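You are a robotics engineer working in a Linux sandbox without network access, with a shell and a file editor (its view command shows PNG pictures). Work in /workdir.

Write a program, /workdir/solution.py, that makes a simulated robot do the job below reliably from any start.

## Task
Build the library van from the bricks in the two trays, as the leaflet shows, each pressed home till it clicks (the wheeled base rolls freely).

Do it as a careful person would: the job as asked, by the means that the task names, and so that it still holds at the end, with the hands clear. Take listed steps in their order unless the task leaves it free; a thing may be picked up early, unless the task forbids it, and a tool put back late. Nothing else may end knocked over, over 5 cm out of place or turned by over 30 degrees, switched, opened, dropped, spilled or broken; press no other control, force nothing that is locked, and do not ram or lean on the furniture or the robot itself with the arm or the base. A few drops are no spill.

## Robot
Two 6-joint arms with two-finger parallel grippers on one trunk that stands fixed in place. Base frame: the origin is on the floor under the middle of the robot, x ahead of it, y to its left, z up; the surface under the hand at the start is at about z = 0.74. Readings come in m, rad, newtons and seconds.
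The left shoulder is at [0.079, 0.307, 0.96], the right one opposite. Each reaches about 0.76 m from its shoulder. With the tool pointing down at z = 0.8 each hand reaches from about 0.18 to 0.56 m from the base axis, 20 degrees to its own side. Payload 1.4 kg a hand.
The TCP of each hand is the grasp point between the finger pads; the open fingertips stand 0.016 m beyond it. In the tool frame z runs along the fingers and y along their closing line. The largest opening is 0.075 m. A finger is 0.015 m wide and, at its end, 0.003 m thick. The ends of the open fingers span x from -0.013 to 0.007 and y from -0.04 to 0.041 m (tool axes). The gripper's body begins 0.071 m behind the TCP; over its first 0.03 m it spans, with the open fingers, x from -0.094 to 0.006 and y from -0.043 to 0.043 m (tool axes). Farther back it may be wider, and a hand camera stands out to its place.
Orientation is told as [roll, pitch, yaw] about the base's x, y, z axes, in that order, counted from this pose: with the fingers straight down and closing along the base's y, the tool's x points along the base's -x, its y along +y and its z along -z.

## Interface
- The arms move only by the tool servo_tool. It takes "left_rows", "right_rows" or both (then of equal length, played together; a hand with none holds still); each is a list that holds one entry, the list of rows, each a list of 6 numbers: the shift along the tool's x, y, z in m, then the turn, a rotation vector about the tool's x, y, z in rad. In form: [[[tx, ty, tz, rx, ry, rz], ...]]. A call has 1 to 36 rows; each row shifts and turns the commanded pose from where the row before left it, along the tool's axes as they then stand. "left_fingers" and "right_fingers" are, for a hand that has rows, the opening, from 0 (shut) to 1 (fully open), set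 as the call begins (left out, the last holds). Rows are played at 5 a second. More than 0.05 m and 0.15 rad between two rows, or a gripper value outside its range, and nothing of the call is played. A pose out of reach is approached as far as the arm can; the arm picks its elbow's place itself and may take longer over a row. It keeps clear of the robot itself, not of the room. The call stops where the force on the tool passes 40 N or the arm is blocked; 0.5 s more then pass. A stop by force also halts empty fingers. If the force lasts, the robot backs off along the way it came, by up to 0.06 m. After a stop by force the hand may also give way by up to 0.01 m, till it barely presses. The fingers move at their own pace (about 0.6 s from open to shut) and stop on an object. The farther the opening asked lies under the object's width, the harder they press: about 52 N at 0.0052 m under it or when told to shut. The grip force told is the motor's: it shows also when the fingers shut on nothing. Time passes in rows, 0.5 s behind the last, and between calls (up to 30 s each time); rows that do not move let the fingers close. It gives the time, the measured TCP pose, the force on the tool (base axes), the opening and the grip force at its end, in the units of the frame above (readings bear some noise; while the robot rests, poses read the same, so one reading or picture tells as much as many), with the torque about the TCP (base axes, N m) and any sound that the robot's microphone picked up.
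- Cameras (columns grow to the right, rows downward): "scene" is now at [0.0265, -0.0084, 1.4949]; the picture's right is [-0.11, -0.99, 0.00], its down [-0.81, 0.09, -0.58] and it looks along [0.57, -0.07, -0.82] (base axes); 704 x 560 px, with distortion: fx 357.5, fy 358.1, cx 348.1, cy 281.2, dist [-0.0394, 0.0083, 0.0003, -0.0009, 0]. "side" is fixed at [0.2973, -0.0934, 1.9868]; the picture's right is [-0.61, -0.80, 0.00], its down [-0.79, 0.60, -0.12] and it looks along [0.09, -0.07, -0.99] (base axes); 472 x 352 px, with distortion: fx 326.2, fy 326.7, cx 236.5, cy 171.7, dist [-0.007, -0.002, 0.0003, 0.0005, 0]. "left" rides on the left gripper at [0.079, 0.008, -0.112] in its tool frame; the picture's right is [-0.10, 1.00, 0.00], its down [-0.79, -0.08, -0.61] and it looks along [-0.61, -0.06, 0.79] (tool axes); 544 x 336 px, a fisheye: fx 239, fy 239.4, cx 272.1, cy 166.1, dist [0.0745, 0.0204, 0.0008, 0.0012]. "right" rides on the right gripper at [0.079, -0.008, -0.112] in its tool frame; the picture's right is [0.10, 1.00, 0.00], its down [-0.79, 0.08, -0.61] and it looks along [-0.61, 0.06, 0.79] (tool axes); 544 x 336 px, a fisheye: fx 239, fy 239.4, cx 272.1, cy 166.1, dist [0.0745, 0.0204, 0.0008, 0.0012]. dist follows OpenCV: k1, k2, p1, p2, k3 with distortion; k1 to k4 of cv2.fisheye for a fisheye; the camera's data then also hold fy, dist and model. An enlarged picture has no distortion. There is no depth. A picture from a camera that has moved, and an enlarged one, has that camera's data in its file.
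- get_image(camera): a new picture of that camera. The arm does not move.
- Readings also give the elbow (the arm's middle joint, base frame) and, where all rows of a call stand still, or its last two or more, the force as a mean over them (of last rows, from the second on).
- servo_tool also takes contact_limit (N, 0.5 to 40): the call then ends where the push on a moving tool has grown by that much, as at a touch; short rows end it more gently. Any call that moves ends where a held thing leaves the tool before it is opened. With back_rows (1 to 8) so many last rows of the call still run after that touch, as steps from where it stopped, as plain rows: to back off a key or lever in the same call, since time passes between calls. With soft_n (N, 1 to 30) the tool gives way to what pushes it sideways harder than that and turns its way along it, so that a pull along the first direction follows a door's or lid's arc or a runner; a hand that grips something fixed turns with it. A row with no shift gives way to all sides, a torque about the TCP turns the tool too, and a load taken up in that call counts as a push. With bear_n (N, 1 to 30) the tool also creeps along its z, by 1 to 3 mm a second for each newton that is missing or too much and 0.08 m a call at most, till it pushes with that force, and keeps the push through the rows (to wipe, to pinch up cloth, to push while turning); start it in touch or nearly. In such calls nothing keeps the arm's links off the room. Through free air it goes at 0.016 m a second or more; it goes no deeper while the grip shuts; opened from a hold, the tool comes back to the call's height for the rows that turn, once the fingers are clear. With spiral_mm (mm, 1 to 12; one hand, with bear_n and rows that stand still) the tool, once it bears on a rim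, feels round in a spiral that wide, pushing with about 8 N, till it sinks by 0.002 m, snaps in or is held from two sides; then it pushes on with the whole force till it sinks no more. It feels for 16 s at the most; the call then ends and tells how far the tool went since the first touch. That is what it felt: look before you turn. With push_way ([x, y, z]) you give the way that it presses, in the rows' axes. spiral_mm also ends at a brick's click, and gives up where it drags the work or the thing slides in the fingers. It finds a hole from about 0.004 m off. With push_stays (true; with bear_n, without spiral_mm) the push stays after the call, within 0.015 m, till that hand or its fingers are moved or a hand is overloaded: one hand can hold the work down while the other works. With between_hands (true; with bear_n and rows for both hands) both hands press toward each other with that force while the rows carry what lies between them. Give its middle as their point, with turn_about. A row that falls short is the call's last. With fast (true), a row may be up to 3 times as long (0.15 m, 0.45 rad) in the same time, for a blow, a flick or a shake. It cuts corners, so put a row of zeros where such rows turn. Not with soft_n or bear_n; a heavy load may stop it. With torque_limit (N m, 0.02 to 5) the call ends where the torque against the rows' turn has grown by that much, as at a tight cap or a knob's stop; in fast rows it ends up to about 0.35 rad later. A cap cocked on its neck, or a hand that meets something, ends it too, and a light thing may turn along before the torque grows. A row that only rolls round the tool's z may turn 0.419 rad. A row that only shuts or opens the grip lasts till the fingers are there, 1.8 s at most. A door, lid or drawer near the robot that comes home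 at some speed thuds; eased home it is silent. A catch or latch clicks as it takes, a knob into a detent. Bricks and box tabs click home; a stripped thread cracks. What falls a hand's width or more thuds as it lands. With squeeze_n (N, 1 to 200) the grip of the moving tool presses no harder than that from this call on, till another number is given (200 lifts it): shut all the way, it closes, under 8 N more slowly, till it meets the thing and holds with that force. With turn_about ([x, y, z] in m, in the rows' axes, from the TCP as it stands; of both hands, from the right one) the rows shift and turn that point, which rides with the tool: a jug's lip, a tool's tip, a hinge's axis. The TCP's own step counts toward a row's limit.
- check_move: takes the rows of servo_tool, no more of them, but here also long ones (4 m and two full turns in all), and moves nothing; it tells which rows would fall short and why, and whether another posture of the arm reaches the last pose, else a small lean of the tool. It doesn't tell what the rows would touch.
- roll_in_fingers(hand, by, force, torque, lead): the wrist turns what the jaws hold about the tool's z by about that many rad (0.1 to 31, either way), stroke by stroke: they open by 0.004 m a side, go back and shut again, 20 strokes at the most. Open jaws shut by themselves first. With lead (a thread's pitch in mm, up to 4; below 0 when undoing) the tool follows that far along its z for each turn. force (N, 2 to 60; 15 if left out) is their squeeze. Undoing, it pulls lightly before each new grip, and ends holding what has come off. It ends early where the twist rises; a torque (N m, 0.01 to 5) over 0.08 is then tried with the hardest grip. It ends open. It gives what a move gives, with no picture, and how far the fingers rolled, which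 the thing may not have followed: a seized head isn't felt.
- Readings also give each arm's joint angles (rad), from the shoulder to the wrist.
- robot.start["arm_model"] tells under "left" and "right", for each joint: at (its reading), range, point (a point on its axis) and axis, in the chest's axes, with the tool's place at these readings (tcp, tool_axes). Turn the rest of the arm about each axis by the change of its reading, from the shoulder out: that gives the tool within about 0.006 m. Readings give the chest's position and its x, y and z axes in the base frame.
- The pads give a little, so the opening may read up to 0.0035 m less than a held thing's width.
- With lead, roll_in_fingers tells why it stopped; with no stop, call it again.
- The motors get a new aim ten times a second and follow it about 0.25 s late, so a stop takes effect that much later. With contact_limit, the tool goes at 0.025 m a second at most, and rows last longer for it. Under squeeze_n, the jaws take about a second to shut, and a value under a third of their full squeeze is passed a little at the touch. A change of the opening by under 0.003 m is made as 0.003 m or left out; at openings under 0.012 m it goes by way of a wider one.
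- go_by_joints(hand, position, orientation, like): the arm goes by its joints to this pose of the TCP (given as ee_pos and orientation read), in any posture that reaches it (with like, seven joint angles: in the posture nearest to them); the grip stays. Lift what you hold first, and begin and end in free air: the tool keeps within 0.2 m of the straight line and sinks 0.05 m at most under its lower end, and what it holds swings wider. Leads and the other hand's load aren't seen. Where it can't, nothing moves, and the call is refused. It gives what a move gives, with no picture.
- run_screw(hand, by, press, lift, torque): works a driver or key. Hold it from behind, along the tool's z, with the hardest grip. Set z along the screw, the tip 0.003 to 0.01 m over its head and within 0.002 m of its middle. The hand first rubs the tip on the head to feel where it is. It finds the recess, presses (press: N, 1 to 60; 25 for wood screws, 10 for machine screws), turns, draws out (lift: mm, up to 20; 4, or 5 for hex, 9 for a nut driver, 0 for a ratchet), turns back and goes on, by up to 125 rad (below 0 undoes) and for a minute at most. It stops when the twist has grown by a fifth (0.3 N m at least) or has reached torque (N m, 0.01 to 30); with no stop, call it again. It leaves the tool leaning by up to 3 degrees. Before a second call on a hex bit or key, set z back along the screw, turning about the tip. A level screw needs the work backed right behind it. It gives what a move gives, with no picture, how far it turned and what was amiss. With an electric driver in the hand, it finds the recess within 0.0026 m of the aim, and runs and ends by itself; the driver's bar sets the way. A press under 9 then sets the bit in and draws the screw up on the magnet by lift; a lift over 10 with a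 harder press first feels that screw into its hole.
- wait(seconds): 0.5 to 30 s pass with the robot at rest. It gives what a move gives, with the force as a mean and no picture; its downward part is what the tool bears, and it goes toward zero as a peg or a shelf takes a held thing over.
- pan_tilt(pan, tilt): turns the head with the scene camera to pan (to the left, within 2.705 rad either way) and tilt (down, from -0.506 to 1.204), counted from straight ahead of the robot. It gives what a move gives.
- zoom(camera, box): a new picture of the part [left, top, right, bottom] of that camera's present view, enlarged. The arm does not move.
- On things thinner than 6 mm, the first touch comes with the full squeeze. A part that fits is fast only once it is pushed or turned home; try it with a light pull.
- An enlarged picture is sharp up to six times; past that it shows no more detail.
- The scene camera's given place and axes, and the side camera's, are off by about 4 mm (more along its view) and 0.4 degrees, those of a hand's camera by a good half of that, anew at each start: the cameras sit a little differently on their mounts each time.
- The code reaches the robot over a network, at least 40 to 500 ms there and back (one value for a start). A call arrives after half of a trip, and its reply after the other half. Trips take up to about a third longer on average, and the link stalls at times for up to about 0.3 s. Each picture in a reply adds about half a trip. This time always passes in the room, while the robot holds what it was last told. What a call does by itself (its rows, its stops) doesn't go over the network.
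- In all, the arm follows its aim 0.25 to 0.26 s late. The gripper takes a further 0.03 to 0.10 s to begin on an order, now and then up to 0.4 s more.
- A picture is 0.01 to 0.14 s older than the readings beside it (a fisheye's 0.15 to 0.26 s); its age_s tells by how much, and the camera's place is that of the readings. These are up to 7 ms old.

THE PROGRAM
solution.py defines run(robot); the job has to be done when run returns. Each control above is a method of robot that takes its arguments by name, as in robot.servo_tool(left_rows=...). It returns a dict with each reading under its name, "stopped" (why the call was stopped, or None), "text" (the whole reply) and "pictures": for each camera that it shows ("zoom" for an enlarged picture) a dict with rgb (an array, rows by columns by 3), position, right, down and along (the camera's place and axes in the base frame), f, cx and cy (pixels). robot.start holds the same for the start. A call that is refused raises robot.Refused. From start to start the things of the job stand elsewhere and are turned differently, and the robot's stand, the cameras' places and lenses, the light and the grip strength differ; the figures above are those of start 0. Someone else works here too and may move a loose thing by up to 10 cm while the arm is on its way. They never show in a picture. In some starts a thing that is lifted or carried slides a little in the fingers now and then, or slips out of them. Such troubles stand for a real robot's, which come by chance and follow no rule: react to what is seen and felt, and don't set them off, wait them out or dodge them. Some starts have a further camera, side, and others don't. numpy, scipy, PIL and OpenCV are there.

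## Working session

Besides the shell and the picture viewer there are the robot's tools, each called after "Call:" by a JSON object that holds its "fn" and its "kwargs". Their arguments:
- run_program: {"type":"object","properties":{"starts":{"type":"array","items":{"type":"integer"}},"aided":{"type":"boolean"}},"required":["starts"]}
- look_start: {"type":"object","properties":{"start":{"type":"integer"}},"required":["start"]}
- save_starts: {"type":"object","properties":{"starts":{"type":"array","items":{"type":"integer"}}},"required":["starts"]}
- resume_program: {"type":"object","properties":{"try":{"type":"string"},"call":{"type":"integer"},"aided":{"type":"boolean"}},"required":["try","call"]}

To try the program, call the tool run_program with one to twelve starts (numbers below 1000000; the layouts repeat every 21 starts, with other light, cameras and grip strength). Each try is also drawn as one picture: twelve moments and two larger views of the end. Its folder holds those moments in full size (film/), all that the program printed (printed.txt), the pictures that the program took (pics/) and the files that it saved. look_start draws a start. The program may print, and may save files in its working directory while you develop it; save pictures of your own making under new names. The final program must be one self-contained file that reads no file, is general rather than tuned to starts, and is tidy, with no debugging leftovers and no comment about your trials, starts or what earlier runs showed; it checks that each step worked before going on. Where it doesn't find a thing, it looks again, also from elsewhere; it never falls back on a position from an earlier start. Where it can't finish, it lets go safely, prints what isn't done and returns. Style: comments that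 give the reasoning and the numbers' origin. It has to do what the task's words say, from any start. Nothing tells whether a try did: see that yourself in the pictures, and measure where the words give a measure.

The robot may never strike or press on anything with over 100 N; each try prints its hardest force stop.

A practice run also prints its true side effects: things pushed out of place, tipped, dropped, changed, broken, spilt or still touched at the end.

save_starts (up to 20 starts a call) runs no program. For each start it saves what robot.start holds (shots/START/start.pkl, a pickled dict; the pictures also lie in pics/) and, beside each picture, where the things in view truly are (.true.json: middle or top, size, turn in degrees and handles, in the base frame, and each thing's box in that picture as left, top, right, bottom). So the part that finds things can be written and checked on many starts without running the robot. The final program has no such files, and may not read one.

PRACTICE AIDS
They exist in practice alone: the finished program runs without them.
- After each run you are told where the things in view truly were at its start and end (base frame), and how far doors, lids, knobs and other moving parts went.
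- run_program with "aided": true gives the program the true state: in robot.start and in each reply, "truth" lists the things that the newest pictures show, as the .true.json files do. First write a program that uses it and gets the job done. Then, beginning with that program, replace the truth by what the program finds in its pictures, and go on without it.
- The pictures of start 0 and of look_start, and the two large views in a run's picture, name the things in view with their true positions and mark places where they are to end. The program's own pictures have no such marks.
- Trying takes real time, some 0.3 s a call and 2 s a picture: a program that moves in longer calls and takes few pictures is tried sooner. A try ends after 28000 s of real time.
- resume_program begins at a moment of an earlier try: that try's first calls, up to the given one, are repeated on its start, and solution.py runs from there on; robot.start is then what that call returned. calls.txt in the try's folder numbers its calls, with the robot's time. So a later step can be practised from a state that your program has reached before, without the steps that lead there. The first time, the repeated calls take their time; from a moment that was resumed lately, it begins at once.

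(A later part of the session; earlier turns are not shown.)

```bash
cd /workdir && cat src/45_hand.py src/50_plan.py src/60_work.py
```

```text
class Hand(Arm):
    """An arm with its camera, which teaches it where it truly is.

    The errors are: offset and gain of each joint's reading, a shift and a turn of
    the whole arm, and a shift and a turn of the tool against the last joint.
    """

    ERROR_SPREAD = np.r_[[0.04] * 6, 0.01, 0.02, 0.02, 0.02, 0.01, 0.005,
                         0.015, 0.008, 0.008, 0.01, 0.02, 0.01, [0.001] * 3, [0.004] * 3]
    USUAL = np.array([0, 0.8, 1.3, 1.0, 1.57, 0])       # where the gains have no effect
    UNEXPLAINED = np.r_[[0.8 * MM] * 3, [0.3 * DEG] * 3]    # what this model leaves over in a look

    def __init__(self, robot, hand, sounds):
        super().__init__(robot, hand, sounds)
        self.lens = robot.start["pictures"][hand]
        self.mount = inverse(self.link.forward(self.joints)) @ camera_pose(self.lens)
        self.sightings = []
        self.set_errors(np.zeros(24))
        self.held = self.hold = None        # the part in the fingers and its pose in the tool's axes
        self.hold_score = 0.0               # how well the last picture agreed with that

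    def set_errors(self, errors):
        self.errors = errors
        self.offsets, self.gains = errors[:6], errors[6:12]
        self.footing = shift(*self.link.points[0]) @ pose_of(errors[12:18]) @ shift(*-self.link.points[0])
        self.flange = pose_of(errors[18:])

    def true_joints(self, joints):
        return joints + self.offsets + self.gains * (joints - self.USUAL)

    def tool_at(self, joints):
        return self.footing @ self.link.forward(self.true_joints(joints)) @ self.flange

    @property
    def tool(self):
        return self.tool_at(self.joints)

    def joints_for(self, tools):
        """Joint readings that put the tool at this pose, or at each of these."""
        true = self.link.solve(inverse(self.footing) @ tools @ inverse(self.flange))
        return (true - self.offsets + self.gains * self.USUAL) / (1 + self.gains)

    def slack(self, tools):
        return self.link.slack(self.joints_for(tools))

    def learn(self, seen, expected, vagueness, key):
        """Take in that a thing lying flat near `expected` was seen at `seen`.

        vagueness: how far its x, y and yaw may be from the expected ones.
        Sightings with the same key are of one thing that has not moved.
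        """
        self.sightings = self.sightings[-39:] + [(self.joints, inverse(self.tool) @ seen, expected, vagueness, key)]
        things = {}
        for *_, vagueness, key in self.sightings:
            things.setdefault(key, (24 + 3 * len(things), vagueness))
        spread = np.concatenate([self.ERROR_SPREAD] + [vagueness for _, vagueness in things.values()])
        values = np.r_[self.errors, np.zeros(3 * len(things))]
        for step in range(3):
            normal, pull = np.diag(spread ** -2.0), -values / spread ** 2
            for joints, in_tool, expected, _, key in self.sightings:
                first = things[key][0]
                tool, axes, points = self.link.chain(self.true_joints(joints))
                tool = self.footing @ tool @ self.flange
                found, (x, y, yaw) = tool @ in_tool, values[first:first + 3]
                truth = shift(x, y) @ turned(expected, yaw)
                miss = np.r_[found[:3, 3] - truth[:3, 3], turn_vector(found[:3, :3] @ truth[:3, :3].T)]
                rates = np.zeros((6, len(values)))
                rates[:, :6] = np.vstack([np.cross(axes, found[:3, 3] - apply(self.footing, points)).T, axes.T])
                rates[:, 6:12] = rates[:, :6] * (joints - self.USUAL)
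                for column, frame in ((12, shift(*self.link.points[0])), (18, tool)):
                    rates[:3, column:column + 3] = rates[3:, column + 3:column + 6] = frame[:3, :3]
                    rates[:3, column + 3:column + 6] = np.cross(frame[:3, :3].T, found[:3, 3] - frame[:3, 3]).T
                rates[[0, 1, 5], [first, first + 1, first + 2]] = -1
                weights = self.UNEXPLAINED ** -2.0
                if step:    # a sighting that fits badly counts for less
                    weights = weights / (1 + (miss ** 2 @ weights) / 25)
                normal += rates.T @ (rates * weights[:, None])
                pull -= rates.T @ (weights * miss)
            values = values + np.linalg.solve(normal, pull)
            self.set_errors(values[:24])
        return self.tool @ self.sightings[-1][1]

    def command(self, aims, fingers=None):
        super().command(aims, fingers)
        if self.held and self.opening < NOTHING_HELD:
            raise Trouble(f"the {self.held} is not in the fingers")

    def look(self, points, margin=0.0):
        """An enlarged picture that shows these points with a margin (m) around them."""
        camera = self.tool @ self.mount
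        local = apply(inverse(camera), points)
        pixels = lens_pixels(self.lens, local)
        size = np.array(self.lens["rgb"].shape[1::-1])
        # 46 pixels make the sixfold enlargement, past which there is no more detail.
        half = np.ptp(pixels, axis=0).max() / 2 + margin * self.lens["f"] / np.linalg.norm(local.mean(0))
        half = np.clip(half, 46, 120)
        middle = np.clip((pixels.min(0) + pixels.max(0)) / 2, half, size - half)
        box = [int(x) for x in np.r_[middle - half, middle + half]]
        return Picture(self.robot.zoom(camera=self.name, box=box)["pictures"]["zoom"], camera)

    def finger_screens(self):
        return make_fingers(self.opening).solids.moved(self.tool)

    def find_own_fingers(self):
        """Correct the camera's place on its mount by where it sees the open fingers."""
        fingers = make_fingers(self.opening)
        picture = self.look(apply(self.tool, fingers.edges[:, :3]), 5 * MM)
        guess = search(picture, fingers, [self.tool], 5 * MM)[0][1]
        fit = refine(picture, fingers, guess, [3 * MM] * 3 + [0.003] * 3, 2 * MM, prior=self.tool)
        if fit.score > 0.2:
            self.mount = inverse(fit.frame) @ picture.camera
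        return fit

    def glide(self, tool, step=0.008, **options):
        """Go there in a straight line, as far as the arm reaches."""
        start = self.tool
        way, rotation = tool[:3, 3] - start[:3, 3], turn_vector(tool[:3, :3] @ start[:3, :3].T)
        count = int(max(np.linalg.norm(way) / step, np.linalg.norm(rotation) / 0.08)) + 2
        path = self.joints_for(np.array([pose(turn(rotation * t) @ start[:3, :3], start[:3, 3] + way * t)
                                         for t in eased(count)]))
        self.follow(path, **options)

    def poise(self, tool, bound_for, fingers=None):
        """Settle at a pose, each joint coming from the side that it will go on from."""
        goal = self.joints_for(tool)
        if self.link.slack(goal) < 0:
            raise Rethink(f"the {self.name} arm does not reach that far")
        ways = np.where(self.joints_for(bound_for) > goal, 1, -1)
        self.settle(goal, ways, fingers)

    def touch(self, point, drop):
        """Lower a point that rides on the tool by the shoulder alone, so that it ends with a light push."""
        aim = self.aim.copy()
        lever = -self.link.jacobian(self.true_joints(self.joints), point)[2, SHOULDER]
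        aim[SHOULDER] = self.motors[SHOULDER] + drop / lever + self.link.dead_band(self.joints)[SHOULDER] + 0.006
        self.command(list(np.linspace(self.aim, aim, 8)[1:]) + [aim])

    def presses(self, point, forces):
        """Push straight down with that point, by each of these forces in turn."""
        touching = self.aim.copy()
        per_newton = -self.link.jacobian(self.true_joints(self.joints), point)[2] / STIFFNESS
        for force in forces:
            pushing = touching + force * per_newton
            self.command(list(np.linspace(self.aim, pushing, 5)[1:]) + [pushing] * 4)
            note("  press", n=force, force=self.force)
            yield force

    def relax(self):
        """Take the push away. The joints spring back as it goes, so this takes two rounds."""
        for share in (0.8, 1):
            self.command(list(np.linspace(self.aim, self.aim + share * (self.motors - self.aim), 5)[1:]))


# ---------------------------------------------------------------------------
# Grips and free ways
# ---------------------------------------------------------------------------

def finger_points():
    sections = finger_sections(0, 1)
    return np.unique(np.vstack([face_points((a[i - 1], a[i], b[i], b[i - 1]), spacing * MM)
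                                for a, b, spacing in zip(sections, sections[1:], (3.5, 5, 10, 14))
                                for i in range(4)]).round(5), axis=0)


FINGER_POINTS = finger_points()
HOUSING_POINTS = np.vstack([box_points(box, 0.016) for box in HOUSING])


def gripper_points(opening):
    finger = FINGER_POINTS + (0, opening / 2, 0)
    return np.vstack([finger, finger * (1, -1, 1), HOUSING_POINTS])


class Obstacles:
    """What the gripper must not touch, apart from the level it stands over."""

    def __init__(self, solids):
        self.solids = solids
        self.lows = np.array([hull.min(0) for hull in solids.hulls]).reshape(-1, 3)
        self.highs = np.array([hull.max(0) for hull in solids.hulls]).reshape(-1, 3)

    def distance(self, points, far=0.03):
        """Each point's distance from the nearest obstacle, up to `far`."""
        nearest = np.full(len(points), far)
        for index in np.flatnonzero(((self.lows < points.max(0) + far) & (self.highs > points.min(0) - far)).all(1)):
            planes = self.solids.planes[index]
            nearest = np.minimum(nearest, (planes[:, :3] @ points.T + planes[:, 3:]).max(0))
        return nearest

    def room(self, tool, opening, level=TABLE):
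        """The gripper's clearance. Its far end counts as nearer: a slight tilt moves that most."""
        local = gripper_points(opening)
        points = apply(tool, local)
        allowance = np.clip(-local[:, 2], 0, 0.08) * 0.05
        above = np.where(local[:, 2] < 0, points[:, 2] - level, np.inf)
        return float((np.minimum(self.distance(points), above) - allowance).min())


def pointing(yaw, tilt=0.0, lean=0.0):
    """The tool's axes. At yaw 0 it closes along y and has its camera toward -x;
    tilt swings the fingers toward +x, lean toward +y."""
    return turn((0, 0, yaw)) @ turn((lean, 0, 0)) @ turn((0, -tilt, 0)) @ FINGERS_DOWN


def squared(hold, shape):
    """A part's pose in the tool's axes once the pads have pressed it flat and into their middle."""
    axis = np.abs(hold[1, :3]).argmax()
    rotation = turn_onto(hold[:3, axis] * np.sign(hold[1, axis]), (0, 1, 0))
    pivot = np.array([0, 0, FINGERTIP - 5 * MM])
    hold = shift(*pivot) @ pose(rotation) @ shift(*-pivot) @ hold
    return shift(y=-apply(hold, shape.middle)[1]) @ hold


class Grip:
    """A way to take a part: the tool's pose in the part's frame, and the width between the pads."""

    def __init__(self, tool, width, cost):
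        self.tool, self.width, self.cost = tool, width, cost


def pad_field(kind, axis):
    """Corners of the box whose faces the pads can take when they close along that axis of a part."""
    shape = SHAPES[kind]
    body = np.vstack(shape.bodies.hulls[:1] if kind == "base" else shape.bodies.hulls)
    if kind.startswith("slope"):    # by its toe, or by the high part of its sides
        return np.minimum(body, (1, 1, TOE_HEIGHT) if axis == 0 else (PITCH / 2, 1, 1))
    return body


@functools.lru_cache(maxsize=None)
def grips_for(kind, rest=0, tilts=(0, 15, -15, 25, 35, 45, 50), leans=(0, 10, -10, 18, -18),
              skews=(0, 15, -15, 25, -25), offsets=(0, 8, -8, 16, -16, 24, -24)):
    """Grips on two opposite upright faces, the cheapest first (angles in degrees, offsets in mm)."""
    shape, grips = SHAPES[kind], []
    lying = shape.set_on(0, shape.rests[rest])
    for quarter in range(0, 360, 15 if kind == "round 1x1" and abs(lying[2, 2]) > 0.9 else 90):
        facing = spin(z=quarter * DEG) @ lying      # now the pads close along y
        if abs(facing[1, 2]) > 0.01:
            continue
        axis = np.abs(facing[1, :2]).argmax()
        field = apply(facing, pad_field(kind, axis))
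        (length, width, tall), top, middle = np.ptp(field, axis=0), field[:, 2].max(), field.min(0) + field.max(0)
        facing = shift(*-middle[:2] / 2) @ facing
        for tilt, lean, skew, offset in itertools.product(tilts, leans, skews, offsets):
            cost = abs(tilt) / 30 + abs(lean) / 5 + abs(skew) / 7 + abs(offset) / 15
            cost += 2 * (kind.startswith("slope") and axis == 0)
            tilt, lean, skew, offset = tilt * DEG, lean * DEG, skew * DEG, offset * MM
            span = width / math.cos(skew) + min(length, 0.025) * abs(math.tan(skew))
            span = span * math.cos(lean) + min(tall, 0.015) * abs(math.sin(lean))
            if span > 0.0665 or abs(offset) > max(0, length / 2 - 4.5 * MM) or skew and kind == "round 1x1":
                continue
            # The tips go 11 mm down a brick's faces, which keeps them 4 mm over the studs
            # that it is set among; beside a plate they go down to what it lies on.
            lowest = FINGER_FRONT * abs(math.sin(tilt)) + (span / 2 + 8 * MM) * abs(math.sin(lean))
            depth = (18 if kind.startswith("window") and not rest else 13 if kind == "base" else 11) * MM
            rise = width / 2 * abs(math.tan(lean))      # of the upper finger over the middle
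            height = max(lowest, top - depth - rise)
            if top - height - rise * math.cos(lean) < (6 if lean else 2) * MM:
                continue
            # The pad's middle lies behind the tip, and a little away from the camera.
            under = min(top - height, depth)
            tip = (offset + under * (0.5 * math.tan(tilt) - 0.08),
                   (top - height - min(tall, under) / 2) * math.tan(lean), height)
            tool = inverse(facing) @ pose(pointing(skew, tilt, lean), tip) @ shift(z=-FINGERTIP)
            grips.append(Grip(tool, span, cost))
    return sorted(grips, key=lambda grip: grip.cost)


def upright_grips(kind):
    return grips_for(kind, 0, (0,), (0,), (0,), (0, 2.5, -2.5, 8, -8))


def rolling_grips(part):
    """The steeply tilted grips from which the tool, tilting the other way, brings the part's top upward."""
    grips = grips_for(part.kind, part.rest, (45, 40, 50, 35, -35, -40, -45), (0,), (0,))
    return [grip for grip in grips if rolled(part, grip, 90)[2, 2] > part.frame[2, 2] + 0.5]


def rolled(part, grip, angle):
    """The part's pose once the tool has swung that far (degrees) about its closing line, past the upright."""
    tool = part.frame @ grip.tool
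    return tool @ spin(y=-np.sign(tool[2, 0]) * angle * DEG) @ inverse(grip.tool)


# ---------------------------------------------------------------------------
# Handling single parts
# ---------------------------------------------------------------------------

PARKED = np.array([-0.5, -0.1, 1.62, 1.3, 1.57, 0])     # either arm; clear of the head's view
FIRST_LOOK, LAST_LOOK = 0.055, 0.026    # how far behind its grip the tool stands when it looks
LEAST_ROOM = 2.5 * MM                   # beside a finger: the arm stops within about 1.5 mm


class Bench:
    """The table with what is on it, and the two hands that work there."""

    def __init__(self, robot):
        self.robot = robot
        self.sounds = collections.Counter()     # a brick clicks as it latches, and pops if it comes loose again
        self.hands = [Hand(robot, name, self.sounds) for name in ("left", "right")]
        self.failures = []                      # (hand, tool's pose) of the grips that have gone wrong
        self.furniture, self.van, self.parts, self.mounted = None, None, [], []

    def obstacles(self, *ignored, loose=True):
        solids = self.furniture.solids
        for part in self.parts:
            if part not in ignored and (loose or part is self.van):
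                solids += (part.shape.solids if part is self.van else part.shape.box).moved(part.frame)
        return Obstacles(solids)

    @staticmethod
    def raised(hand, joints, height):
        """Joint angles that hold the tool as these do, but at least that high and, if need be, nearer."""
        tool = hand.tool_at(joints)
        inward = (hand.link.points[0] - tool[:3, 3]) * (1, 1, 0)
        tool = shift(z=max(0, TABLE + height - tool[2, 3])) @ tool
        lifted = hand.joints_for(np.array([shift(*inward * share) @ tool for share in np.arange(0, 0.5, 0.03)]))
        reached = hand.link.slack(lifted) > 0.01
        return lifted[reached.argmax()] if reached.any() else joints - (0, 2 * height, 0, 0, 0, 0)

    @staticmethod
    def way_room(hand, path, obstacles):
        room, load = np.inf, box_points(hand.held.shape.box.hulls[0], 0.008) if hand.held else None
        for joints in path:
            tool = hand.tool_at(joints)
            room = min(room, obstacles.room(tool, hand.opening if hand.held else FULL_OPENING),
                       tool[2, 3] - FINGERTIP - TABLE)
            if hand.held:
                points = apply(tool @ hand.hold, load)
                room = min(room, obstacles.distance(points).min(), points[:, 2].min() - TABLE)
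        return room

    def travel(self, hand, goal, fingers=None):
        """Go to these joint angles by the lowest of a few ways that keeps clear."""
        for other in self.hands:
            if other is not hand and np.abs(goal - PARKED).max() > 0.05:
                self.park(other)
        start, obstacles = hand.joints, self.obstacles(hand.held)
        enough = min(0.018, 0.8 * self.way_room(hand, [start, goal], obstacles))
        routes = [[]] + [[self.raised(hand, start, height), self.raised(hand, goal, height)]
                         for height in (0.09, 0.12, 0.16, 0.2)]
        routes.append([routes[-1][0], np.r_[(start[0] + goal[0]) / 2, PARKED[1:5], (start[5] + goal[5]) / 2],
                       routes[-1][1]])
        ways = []
        for stations in routes:
            path = joint_path(start, *stations, goal)
            fine = np.linspace(np.array([start] + path[:-1]), np.array(path), 3)[1:].reshape(-1, 6)
            ways.append((self.way_room(hand, fine, obstacles), path))
            if ways[-1][0] >= enough:
                break
        room, path = max(ways, key=lambda way: way[0])
        note("travel", hand=hand.name, route=len(ways), room=room * 1e3)
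        hand.follow(path, fingers)

    def park(self, hand):
        if np.abs(hand.joints - PARKED).max() > 0.05:
            if self.furniture is None:
                hand.follow(joint_path(hand.joints, PARKED))
            else:
                self.travel(hand, PARKED)

    def screens(self, hand, target):
        """All that may hide the target from the hand's camera."""
        solids = hand.finger_screens()
        for part in self.parts:
            if part not in (target, hand.held) and np.linalg.norm(part.middle - target.middle) < 0.13:
                solids += part.shape.bodies.moved(part.frame)
        if hand.held:
            solids += hand.held.shape.solids.moved(hand.tool @ hand.hold)
        return solids

    def locate(self, hand, part, reach):
        """Find a part near its last place in a close-up, and note where it is."""
        rough = len(hand.sightings) < 2     # the hand's errors are still unknown
        reach = max(reach, 0.025 * rough)
        picture = hand.look(apply(part.frame, part.shape.corners), reach)
        screens = self.screens(hand, part)
        guesses = [shift(z=dz) @ turned(part.frame, yaw * DEG)
                   for yaw in ((-8, -4, 0, 4, 8) if reach > 8 * MM else (0,))
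                   for dz in ((-0.01, 0, 0.01) if rough else (-0.003, 0, 0.003))]
        spread = [0.01] * 3 + [0.1] * 3 if rough or part.perched else lying_spread(0.005, 0.005, 0.02, 0.1)
        fits = [refine(picture, part.shape, guess, spread, 3 * MM, screens)
                for _, guess in search(picture, part.shape, guesses, reach, screens)[:4]]
        fit = max(fits, key=lambda fit: fit.score, default=Fit(part.frame))
        fit = refine(picture, part.shape, fit.frame, spread, 1.2 * MM, screens)
        if part is not self.van and reach > 8 * MM and fit.score < 0.42:
            # A fair fit scores more; it may have been turned, or lie on another side.
            for other in self.matches_in(picture, part, part.middle, part.bottom, screens)[:3]:
                fit = max(fit, refine(picture, part.shape, other.frame, spread, 1.2 * MM, screens), key=evidence_of)
        note("locate", hand=hand.name, part=str(part), score=fit.score, miss=inverse(part.frame) @ fit.frame,
             picture=picture, shapes=[(part.shape, fit.frame)], screens=screens)
        if fit.score < (0.18 if part is self.van else 0.25):
            if part is not self.van:
                self.parts.remove(part)
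            raise Trouble(f"the {part} is not where it was")
        if np.abs(fit.frame - part.frame)[:3, :3].max() > 0.3:
            part.frame, part.seen_as = fit.frame, None
            raise Rethink(f"the {part} lies otherwise than was thought")
        if part.perched:
            part.frame = fit.frame
            return
        if part.seen_as is None:
            part.seen_as = (self.furniture.settled(part.shape, part.frame), (5 * MM, 5 * MM, 1.0), object())
        part.frame = hand.learn(fit.frame, *part.seen_as)

    def matches_in(self, picture, part, point, height, screens):
        """How the part may lie, on any side, near a point on that level; the likeliest first."""
        tones = hue_saturation_value(picture.smooth, np.percentile(picture.smooth, 80))
        pixel = picture.project(np.r_[point[:2], height + 0.01])[0]
        matches = matches_near(picture, colour_mask(part.colour, *tones, lenient=True), part.on_each_side(),
                               pixel, 0.025, lambda _: height, screens)
        return sorted((match for match in matches if not match.overlaps(self.van)), key=lambda match: -match.evidence)

    @staticmethod
    def opening_for(tool, width, obstacles):
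        """The opening that leaves the fingers most room on both sides, and that room."""
        best = (-1, 0)
        for gap in (7 * MM, 4.5 * MM, 3 * MM):
            opening = min(FULL_OPENING, width + 2 * gap)
            room = obstacles.room(tool, opening)
            if room > 0:
                room = min(room, *(obstacles.room(tool @ shift(z=-back), opening) for back in (0.02, 0.045)))
            best = max(best, (min(room, (opening - width) / 2), opening))
            if room > gap:
                break
        return best[::-1]

    def pick(self, hand, part, grip):
        note("PICK", hand=hand.name, part=str(part), cost=grip.cost, reach=float(hand.link.reach(part.middle)))
        self.travel(hand, hand.joints_for(part.frame @ grip.tool @ shift(z=-FIRST_LOOK)), FULL_OPENING)
        self.locate(hand, part, 0.015)
        opening, room = self.opening_for(part.frame @ grip.tool, grip.width, self.obstacles(part))
        self.failures.append((hand, part.frame @ grip.tool))
        if room < LEAST_ROOM - MM or hand.slack(part.frame @ grip.tool) < 0.03:
            raise Rethink(f"the {part} has to be taken in another way")
        for attempt in range(6):
            tool = part.frame @ grip.tool
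            hand.poise(tool @ shift(z=-LAST_LOOK), tool, opening)
            self.locate(hand, part, 5 * MM)
            miss = twist_of(inverse(part.frame @ grip.tool) @ hand.tool)
            note("  above", miss=pose_of(miss), room=room * 1e3)
            if np.abs(miss[:2]).max() < (1.2 + 0.3 * attempt) * MM:
                break
        # Down along the tool, with the joints that have no part in that left alone.
        tool = part.frame @ grip.tool
        low = apply(tool, (0, 0, FINGERTIP))[2] < part.bottom + 3 * MM
        hand.glide(hand.tool @ shift(z=MM * low - miss[2]), step=0.006, free=not low)
        for attempt in range(4):
            miss = (inverse(tool) @ hand.tool)[:3, 3]
            note("  at grip", miss=inverse(tool) @ hand.tool, force=hand.force)
            if (np.abs(miss) < np.array([3, 4, 2.5]) * MM + 0.7 * attempt * MM).all():
                break
            hand.glide(tool, step=0.002, free=not low)
        else:
            raise Trouble(f"the {hand.name} hand does not get to the {part}")
        hand.set_fingers(0)
        note("  shut", miss=inverse(tool) @ hand.tool, force=hand.force, opening=hand.opening)
        if hand.opening < NOTHING_HELD:
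            raise Trouble(f"the fingers missed the {part}")
        hold, part.seen_as = inverse(hand.tool) @ part.frame, None
        hand.held, hand.hold = part, squared(hold, part.shape)
        up = shift(z=0.03) @ hand.tool
        hand.glide(up if hand.slack(up) > 0.01 else hand.tool @ shift(z=-0.04))
        self.check_hold(hand, hold)
        self.failures.pop()

    @staticmethod
    def fit_held(hand, picture, screens, *other_holds):
        """Search for the part in the fingers. Between the pads it can only slide and tip."""
        shape, tool = hand.held.shape, hand.tool
        middle = apply(hand.hold, shape.middle)
        sight = unit((middle - hand.mount[:3, 3]) * (1, 0, 1))
        tipped = [shift(*middle + sight * depth * MM) @ spin(y=tip * DEG) @ shift(*-middle) @ hand.hold
                  for depth in (-10, -5, 0, 5, 10) for tip in (-20, -10, 0, 10, 20)]
        guesses = [tool @ hold for hold in (hand.hold, *other_holds)]
        guesses += [match for _, match in search(picture, shape, list(tool @ tipped), 0.012, screens, lying=False)[:4]]
        spread = [0.004] * 3 + [0.06] * 3
        fit = max((refine(picture, shape, guess, spread, 3 * MM, screens) for guess in guesses),
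                  key=lambda fit: fit.score)
        return refine(picture, shape, fit.frame, spread, 1.2 * MM, screens)

    def check_hold(self, hand, *other_holds):
        """See how the part sits in the fingers."""
        part, screens = hand.held, hand.finger_screens()
        picture = hand.look(apply(hand.tool @ hand.hold, part.shape.corners), 8 * MM)
        fit = self.fit_held(hand, picture, screens, *other_holds)
        note("hold", score=fit.score, miss=inverse(hand.tool @ hand.hold) @ fit.frame, picture=picture, opening=hand.opening,
             shapes=[(part.shape, fit.frame)], screens=screens, hold=hand.hold, keep=(part.kind, hand.tool))
        if fit.score < 0.2:
            raise Trouble(f"the {part} does not sit in the fingers as it should")
        hand.hold, hand.hold_score = inverse(hand.tool) @ fit.frame, fit.score

    def put_down(self, hand, frame):
        part = hand.held
        note("PUT", hand=hand.name, part=str(part), at=frame)
        tool = frame @ inverse(hand.hold)
        above = shift(z=0.025) @ tool
        self.travel(hand, hand.joints_for(above if hand.slack(above) > 0 else tool @ shift(z=-0.035)))
        with contextlib.suppress(Trouble):      # what can't be made out is set down by feel
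            self.check_hold(hand)
        tool = frame @ inverse(hand.hold)
        # The aim lies 3 mm under the surface, as the height is only known that well.
        hand.glide(shift(z=-3 * MM) @ tool, step=0.005, free=False)
        note("  down", miss=inverse(tool) @ hand.tool, force=hand.force)
        part.frame = self.furniture.settled(part.shape, hand.tool @ hand.hold)
        self.let_go(hand, self.opening_for(hand.tool, hand.opening, self.obstacles(part))[0])
        self.locate(hand, part, 9 * MM)

    @staticmethod
    def let_go(hand, opening):
        hand.held = None
        hand.set_fingers(opening)
        hand.glide(hand.tool @ shift(z=-0.045))
```

```bash
cd /workdir && cat src/70_fetch.py src/90_run.py
```

```text
# ---------------------------------------------------------------------------
# Moving parts to where they are needed
# ---------------------------------------------------------------------------

HANDY_REACH = 0.35      # from its shoulder, an arm is steadiest about here
FAR, PULL = 0.62, 0.045     # past this reach only tilted grips are left; how far such a part is pulled in
AWKWARD = 6.5           # a grip that costs more is tilted, leaning and skewed all at once, or has failed
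# Half length and width of the patch kept free for the van: room to roll, and for the fingers.
SITE = np.array([0.105, 0.07])


def ease(hand, tools):
    """Slack (rad) left at these poses and on the way back from them; under 0 they won't do."""
    return np.minimum(hand.slack(tools) - 0.06, hand.slack(tools @ shift(z=-FIRST_LOOK)) - 0.02)


class Porter(Bench):
    """Plans which hand takes a part by which grip, and where it sets it down."""

    def __init__(self, robot):
        super().__init__(robot)
        self.builder = None     # the hand that mounts the parts
        self.site = None        # where the van is to stand

    def times_failed(self, hand, tools):
        """For each of these poses, how many grips within 20 mm and 12 degrees of it have gone wrong."""
        return sum((np.abs(tools - tool) < pose(np.full((3, 3), 0.2), [0.02] * 3) + MM).all((1, 2))
                   for other, tool in self.failures if other is hand) + np.zeros(len(tools))

    def ways_to_take(self, part, hands, grips, obstacles):
        """(cost, hand, grip) of the ways that are in reach and have room, the best first."""
        tools = part.frame @ np.array([grip.tool for grip in grips])
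        ways = [(grip.cost + 0.06 / (slack + 0.04) + 4 * failed, hand, grip) for hand in hands
                for grip, slack, failed in zip(grips, ease(hand, tools), self.times_failed(hand, tools)) if slack > 0]
        for cost, hand, grip in sorted(ways, key=lambda way: way[0])[:250]:
            room = self.opening_for(part.frame @ grip.tool, grip.width, obstacles)[1]
            if room > LEAST_ROOM:
                yield cost + max(0, 1 - room / (5 * MM)) * 3, hand, grip

    def on_site(self, points, margin=0.0):
        site = self.van.frame if self.van_stands_well() else self.site
        return (np.abs(apply(inverse(site), points)[..., :2]) < SITE + margin).all(-1)

    def free_places(self, part, obstacles, shunned=None, lying=None):
        """Poses on the table or in a tray with room around them, and what each costs.

        The part lies on the same side as now, or as in the given pose.
        """
        lying = part.shape.set_on(0, part.shape.rests[part.rest] if lying is None else lying)
        lying = shift(*-apply(lying, part.shape.middle)[:2]) @ lying
        spots = np.array([(x, y, TABLE + 9 * MM) for x in np.arange(self.furniture.front + 0.035, 0.6, 0.015)
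                          for y in np.arange(-0.42, 0.421, 0.015)])
        radius = np.linalg.norm(apply(lying, part.shape.corners)[:, :2], axis=1).max()
        spare = np.minimum(obstacles.distance(spots, 0.08), spots[:, 0] - self.furniture.front - 0.01) - radius
        fit = (spare > 5 * MM) & ~self.on_site(spots, radius - 3 * MM)
        if shunned is not None:
            fit &= np.linalg.norm(spots[:, None, :2] - shunned[:, :2], axis=2).min(1) > 0.06 + radius
        spots, spare = spots[fit], spare[fit]
        costs = (np.abs(self.builder.link.reach(spots) - HANDY_REACH) / 0.07) ** 2 - np.minimum(spare, 0.025) / 0.012
        costs += np.linalg.norm(spots - part.middle, axis=1) / 0.4
        yaws = np.array([spin(z=yaw * DEG) for yaw in range(0, 360, 15)]) @ lying
        places = np.array([shift(x, y, self.furniture.level((x, y))) for x, y, _ in spots]).reshape(-1, 1, 4, 4) @ yaws
        return places.reshape(-1, 4, 4), np.repeat(costs, len(yaws))

    def places_for_builder(self, part, grips, obstacles):
        """The free places from which the builder reaches the part with one of these grips."""
        places, costs = self.free_places(part, obstacles)
        slack = np.max([ease(self.builder, places @ grip.tool) for grip in grips[:8]], 0)
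        fit = slack > 0.02
        return places[fit], costs[fit] + 0.06 / (slack[fit] + 0.02)

    def plan_carry(self, part, ways, places, costs, obstacles, grips_after=None):
        """The best (hand, grip, place) that has room at the place, also for one of the grips after."""
        if not ways or not len(places):
            return None
        tools = [inverse(squared(inverse(grip.tool), part.shape)) for _, _, grip in ways]
        slack = np.array([ease(hand, places @ tool) for (_, hand, _), tool in zip(ways, tools)])
        totals = np.add.outer([cost for cost, _, _ in ways], costs) + 0.03 / (np.abs(slack) + 0.02)
        totals[slack <= 0] = np.inf
        for _ in range(min(200, (slack > 0).sum())):
            way, index = np.unravel_index(totals.argmin(), totals.shape)
            (_, hand, grip), there = ways[way], Part(part.colour, part.kind, places[index])
            if self.opening_for(there.frame @ tools[way], grip.width, obstacles)[1] >= LEAST_ROOM + MM and (
                    grips_after is None or any(self.ways_to_take(there, [self.builder], grips_after, obstacles))):
                return hand, grip, there.frame
            # What is in the way there may well be in the way of the neighbouring plans.
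            totals += 0.2 * (np.linalg.norm((places - there.frame)[:, :2, 3], axis=1) < 0.02)
            totals[way, index] = np.inf
        return None

    def some_ways(self, part, obstacles):
        """A choice of ways to take a part, with each hand that can."""
        grips = grips_for(part.kind, part.rest)
        return [way for hand in self.hands
                for way in itertools.islice(self.ways_to_take(part, [hand], grips, obstacles), 30)]

    def carry(self, part, plan):
        hand, grip, place = plan
        self.pick(hand, part, grip)
        if hand.slack(place @ inverse(hand.hold)) > 0.02:
            self.put_down(hand, place)
        else:
            self.set_aside(hand)

    def set_aside(self, hand, grips_after=None):
        """Set the held part down wherever its hold allows, best where the builder can take it anew."""
        part, obstacles = hand.held, self.obstacles(hand.held)
        way = [(0, hand, Grip(inverse(hand.hold), hand.opening, 0))]
        plan = grips_after and self.plan_carry(part, way, *self.places_for_builder(part, grips_after, obstacles),
                                               obstacles, grips_after)
        plan = plan or self.plan_carry(part, way, *self.free_places(part, obstacles), obstacles)
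        if not plan:
            raise Trouble(f"there is no room to set the {part} down")
        self.put_down(hand, plan[2])

    def in_the_way(self, part, tools, width):
        """The other loose parts that the gripper would come near at these poses."""
        return [other for other in self.parts if other not in (part, self.van)
                and any(self.opening_for(tool, width, Obstacles(other.shape.box.moved(other.frame)))[1]
                        < LEAST_ROOM + 1.5 * MM for tool in tools)]

    def clear_away(self, part, shunned, depth=0):
        """Move a part to some place that is off the site and away from these points."""
        obstacles = self.obstacles(part)
        plan = self.plan_carry(part, self.some_ways(part, obstacles),
                               *self.free_places(part, obstacles, shunned), obstacles)
        if plan:
            return self.carry(part, plan)
        if depth < 2:
            for _, _, grip in self.some_ways(part, self.obstacles(part, loose=False))[:1]:
                for other in self.in_the_way(part, [part.frame @ grip.tool], grip.width)[:1]:
                    return self.clear_away(other, np.vstack([shunned, part.middle]), depth + 1)
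        raise Trouble(f"the {part} cannot be moved out of the way")

    def nearest_hand(self, part):
        return min(self.hands, key=lambda hand: hand.link.reach(part.middle))

    def pull_nearer(self, part, obstacles):
        """Slide a part toward the shoulder with the shut fingertips on its top; False if there is no room.

        Up there the tool can tilt more than beside the part, and so it reaches farther.
        """
        hand = self.nearest_hand(part)
        outward = unit((part.middle - hand.link.points[0]) * (1, 1, 0))
        pull = shift(*-PULL * outward)
        corners = apply(part.frame, part.shape.corners)
        top = corners[corners[:, 2] > corners[:, 2].max() - MM]
        for share, tilt in itertools.product((0, 0.3, 0.6), (40, 44, 48, 52)):
            spot = top.mean(0) + share * (top[(top @ outward).argmin()] - top.mean(0))
            tool = pose(pointing(math.atan2(outward[1], outward[0]), tilt * DEG), spot) @ shift(z=-FINGERTIP)
            if ease(hand, shift(*5 * MM * outward) @ tool) > 0 and obstacles.room(tool, 0) > LEAST_ROOM:
                break
        else:
            return False
        if part.rest or part.kind.startswith("window") or obstacles.distance(apply(pull, corners)).min() < 0:
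            return False    # it would roll, tip over or get caught
        note("PULL", hand=hand.name, part=str(part), share=share, tilt=tilt)
        on_part = inverse(part.frame) @ tool
        self.travel(hand, hand.joints_for(shift(z=0.015) @ tool @ shift(z=-0.04)), FULL_OPENING)
        for reach in (0.015, 5 * MM):
            self.locate(hand, part, reach)
            hand.glide(shift(z=0.015) @ part.frame @ on_part @ shift(z=-0.01))
        hand.set_fingers(0)
        tool = part.frame @ on_part
        hand.glide(shift(z=0.012) @ tool)
        hand.glide(tool, step=0.003, free=False)
        note("  on it", miss=inverse(tool) @ hand.tool, force=hand.force)
        hand.glide(pull @ tool, step=0.004, free=False)
        note("  pulled", miss=inverse(pull @ tool) @ hand.tool, force=hand.force)
        hand.glide(shift(z=0.03) @ hand.tool)
        hand.set_fingers(FULL_OPENING)
        part.frame, part.seen_as = pull @ part.frame, None
        self.locate(hand, part, 0.025)
        return True

    def bring(self, part, targets, grips_after=None):
        """One move that gets a part to one of its targets, or makes that easier.

        targets(obstacles) gives places and their costs.
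        """
        obstacles = self.obstacles(part)
        ways = self.some_ways(part, obstacles)
        if self.nearest_hand(part).link.reach(part.middle) > FAR and all(cost > AWKWARD for cost, _, _ in ways):
            if self.pull_nearer(part, obstacles):
                return None
        plan = self.plan_carry(part, ways, *targets(obstacles), obstacles, grips_after)
        if plan:
            return self.carry(part, plan)
        # Would it work without the other loose parts? Then one of them has to go.
        fixed = self.obstacles(part, loose=False)
        plan = self.plan_carry(part, self.some_ways(part, fixed), *targets(fixed), fixed, grips_after)
        if plan:
            _, grip, place = plan
            near = [other for other in self.parts if other not in (part, self.van)
                    and np.linalg.norm((other.frame - place)[:2, 3]) < 0.1]
            near.sort(key=lambda other: np.linalg.norm((other.frame - place)[:2, 3]))
            for other in (near if ways else self.in_the_way(part, [part.frame @ grip.tool], grip.width))[:1]:
                return self.clear_away(other, np.array([part.middle, place[:3, 3]]))
        # Else halfway: to where a hand can take it from straight above.
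        plan = self.plan_carry(part, ways, *self.free_places(part, obstacles, part.middle[None]), obstacles)
        if plan:
            return self.carry(part, plan)
        raise Trouble(f"no hand can take the {part}")

    def turn_over(self, part):
        """One move toward standing a fallen part upright.

        The table lets the tool tilt by about 45 degrees either way, which rolls the
        part nearly onto its next side; it drops the rest of the way as it is let go.
        """
        obstacles, grips = self.obstacles(part), rolling_grips(part)
        ways = list(itertools.islice(self.ways_to_take(part, self.hands, grips, obstacles), 30))
        for angle, way in itertools.product((90, 84, 78), sorted(ways, key=lambda way: way[0])):
            lying = part.shape.set_on(TABLE, rolled(part, way[2], angle))
            if Obstacles(Solids()).room(lying @ way[2].tool, way[2].width + 0.014) > LEAST_ROOM + MM:
                plan = self.plan_carry(part, [way], *self.free_places(part, obstacles, lying=lying), obstacles)
                if plan:
                    return self.carry(part, plan)
        return self.bring(part, lambda obstacles: self.places_for_builder(part, grips, obstacles), grips)

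    def choose_site(self):
        """Pick the builder and the van's place.

        The van stands across that arm's reach. The arm comes down on an arc, and
        so pushes sideways on the wheels, where they do not roll.
        """
        furniture, fixed, sites = self.furniture, Obstacles(self.furniture.solids), []
        loose = np.array([part.middle for part in self.parts if part is not self.van]).reshape(-1, 3)
        outline = box_points(box_corners((-0.08, -0.047, 5 * MM), (0.08, 0.047, 6 * MM)), 0.01)
        for hand, x, y in itertools.product(self.hands, np.arange(0.28, 0.52, 0.01), np.arange(-0.2, 0.201, 0.01)):
            shoulder = hand.link.points[0]
            reach = hand.link.reach(np.array([x, y, 0]))
            self.site = flat(x, y, TABLE, math.atan2(y - shoulder[1], x - shoulder[0]) + math.pi / 2)
            points = apply(self.site, outline)
            if (not 0.3 < reach < 0.47 or furniture.level((x, y)) > TABLE
                    or points[:, 0].min() < furniture.front + 0.02 or fixed.distance(points).min() < 5 * MM):
                continue
            # Parts on the site or out of this hand's reach cost a move each, and
            # the middle is needed for handing parts over.
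            moves = self.on_site(loose, 0.015).sum() + 0.5 * (hand.link.reach(loose) > 0.48).sum()
            cost = ((reach - HANDY_REACH) / 0.04) ** 2 + 0.6 * moves - y * np.sign(shoulder[1]) / 0.03
            sites.append((cost, hand, self.site))
        if not sites:
            raise Trouble("there is no room for the van")
        _, self.builder, self.site = min(sites, key=lambda site: site[0])
        note("SITE", hand=self.builder.name, site=self.site, reach=float(self.builder.link.reach(self.site[:3, 3])))

    def van_stands_well(self):
        """Once it is built on, the van is only carried back if it has gone far, and still fits in the gripper."""
        miss, leeway = inverse(self.site) @ self.van.frame, 2.5 if self.mounted else 1
        return (np.abs([miss[0, 3] / 0.03, miss[1, 3] / 0.02, miss[1, 0] / math.sin(9 * DEG)]).max() < leeway
                or self.van.shape.high[2] > 0.102)

    def prepare_site(self):
        """One move toward having the van alone on its site; False if it is there already."""
        for part in sorted(self.parts, key=lambda part: np.linalg.norm(part.middle - self.site[:3, 3])):
            if part is not self.van and self.on_site(apply(part.frame, part.shape.corners), -8 * MM).any():
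                self.clear_away(part, self.site[None, :3, 3])
                return True
        if self.van_stands_well():
            return False
        self.bring(self.van, lambda _: (np.array([self.site, self.site @ spin(z=math.pi)]), np.zeros(2)))
        return True


# ---------------------------------------------------------------------------
# The job
# ---------------------------------------------------------------------------

class Job(Builder):
    """Follows the leaflet, and starts over from what it sees whenever a step goes wrong."""

    def open_slots(self):
        """What is still to be mounted, in order: from the rear, and from the builder's side.

        So each part has its neighbours on one side or in one corner only.
        """
        side = 0 if self.builder is None else apply(inverse(self.van.frame), self.builder.link.points[0])[1]
        return [slot for step in LEAFLET for slot in sorted(step, key=lambda slot: (slot.u, -side * slot.v))
                if slot not in self.mounted]

    def missing(self):
        """Models of the parts that are still needed and have not been found."""
        counts = collections.Counter((slot.colour, slot.kind) for slot in self.open_slots())
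        counts.subtract((part.colour, part.kind) for part in self.parts)
        return [Part(*name) for name in counts.elements()]

    def parts_for(self, slot):
        return [part for part in self.parts if (part.colour, part.kind) == (slot.colour, slot.kind)]

    def survey(self):
        """Find the van and all loose parts with the scene camera."""
        for hand in self.hands:
            self.park(hand)
        self.robot.pan_tilt(pan=0, tilt=1.0)
        if self.furniture is None:
            self.furniture = Furniture(self.robot.get_image(camera="scene")["pictures"]["scene"])
        tiles = [self.robot.zoom(camera="scene", box=[x, y, x + 190, y + 151])["pictures"]["zoom"]
                 for x in (20, 180, 340, 500) for y in (150, 270)]
        view = Overview(Picture(stitch(tiles, self.furniture.work_space())), self.furniture)
        vans = view.find([Part("black", "base", shape=self.van and self.van.shape)])
        if not vans:
            raise Trouble("the van is not to be seen")
        # What lies on the van can't be told from it in this view.
        self.van, self.parts = vans[0], vans + [part for part in self.parts if part.perched]
        self.parts += view.find(self.missing())
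        note("SURVEY", missing=[str(p) for p in self.missing()], lying=[str(p) for p in self.parts if p.rest],
             picture=view.picture, shapes=[(part.shape, part.frame) for part in self.parts])

    def look_from_above(self, hand, spot):
        """Hold the camera 0.3 m over a spot, best on its far side, where the head does not see."""
        views = [(yaw, pose(pointing(yaw * DEG, tilt * DEG), (*spot, TABLE)) @ shift(x=-0.03, z=-0.2))
                 for yaw in range(0, 360, 30) for tilt in (0, 25, -25)]
        _, tool = max(views, key=lambda view: min(hand.slack(view[1]), 0.15) - abs(view[0] - 180) / 3000)
        self.travel(hand, hand.joints_for(tool), FULL_OPENING)

    def search_table(self):
        """Look for what is missing with the hands' cameras: around the van first, then all over the table."""
        for hand in sorted(self.hands, key=lambda hand: hand is not self.builder):
            side = np.sign(hand.link.points[0, 1])
            for spot in [self.van.middle[:2]] + [(x, side * y) for y in (0.12, 0.4) for x in (0.36, 0.56)]:
                self.look_from_above(hand, spot)
                if len(hand.sightings) < 2:
                    self.locate(hand, self.van, 0.025)
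                view = Overview(hand.look(np.array([(*spot, TABLE)]), 0.2), self.furniture, self.parts)
                self.parts += view.find(self.missing())
                note("SEARCH", missing=[str(p) for p in self.missing()], picture=view.picture,
                     shapes=[(part.shape, part.frame) for part in self.parts])
                if not self.missing():
                    return

    def seek_on_van(self, hand, part):
        """See whether a part that has slipped out over the van has come to lie on it."""
        van = self.van
        if van.shape.box.distance(apply(inverse(van.frame), [(*part.middle[:2], TABLE + 0.02)]))[0] > 0.01:
            return
        self.locate(hand, van, 0.012)
        picture = hand.look(np.array([part.middle]), 0.07)
        screens = hand.finger_screens()
        matches = [match for height in np.unique(van.shape.studs[:, 2].round(4)) + van.frame[2, 3] + TOUCH
                   for match in self.matches_in(picture, part, part.middle, height, screens)]
        best = max(matches, key=lambda match: match.evidence, default=None)
        note("SEEK", evidence=[round(m.evidence) for m in matches[:12]], picture=picture,
             shapes=[(best.shape, best.frame)] if best else [])
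        if best and best.evidence > 15:
            self.parts.append(best)

    def recover(self):
        """Get the hands empty and clear of the table."""
        for hand in self.hands:
            part = hand.held
            if part and hand.opening > NOTHING_HELD:
                hand.glide(shift(z=0.03) @ hand.tool)
                self.set_aside(hand)
            elif part:
                part.frame = hand.tool @ hand.hold
                self.let_go(hand, 0.03)
                if part is not self.van:
                    self.parts.remove(part)
                    hand.set_fingers(FULL_OPENING)
                    self.seek_on_van(hand, part)
            elif hand.tool[2, 3] < TABLE + 0.2:
                self.let_go(hand, hand.opening + 0.01)

    def listen(self):
        """A part under strain can pop out of its latch some 15 s later, so the last ones get time for that."""
        self.park(self.builder)
        self.builder.read(self.robot.wait(seconds=30))
        if self.owed:
            self.latched, self.owed = (0, 0), 0
        return self.unlatched() <= 0

    def step(self):
        """The next move; True once there is nothing more to do."""
        if self.builder is None:
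            for hand in self.hands:
                hand.find_own_fingers()
            self.choose_site()
        if self.prepare_site():
            return False
        if self.unlatched() > 0:
            self.latch()
            return False
        if not self.open_slots():
            return self.listen()
        slot = self.open_slots()[0]
        if not self.parts_for(slot):
            self.search_table()
        if not self.parts_for(slot):
            raise Trouble(f"no {slot.colour} {slot.kind} is to be seen")
        self.advance(slot, self.parts_for(slot))
        return False

    def work(self):
        troubles, moves, known, done = 0, 0, self.van is not None, False
        while not done and troubles < 6 and moves < (30 if self.open_slots() else 6):
            checkpoint(self)
            mounted, moves = len(self.mounted), moves + 1
            try:
                if not known:
                    self.recover()
                    self.survey()
                    known = True
                done = self.step()
            except Trouble as trouble:
                note("TROUBLE", what=str(trouble))
                print(f"Starting the step anew: {trouble}.")
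                if not isinstance(trouble, Rethink) or any(hand.held for hand in self.hands):
                    troubles, known = troubles + 1, False
            if len(self.mounted) > mounted:
                troubles = moves = 0
        self.finish()

    def finish(self):
        """Leave the hands empty and clear, and tell what is not done."""
        for _ in range(3):
            with contextlib.suppress(Trouble):
                self.recover()
                for hand in self.hands:
                    self.park(hand)
                break
        for slot in self.open_slots():
            print(f"Not done: the {slot} is not mounted.")
        if self.unlatched() + self.owed > 0:
            print(f"Not done: {self.unlatched() + self.owed} of the mounted parts have not clicked.")


def run(robot):
    Job(robot).work()
```

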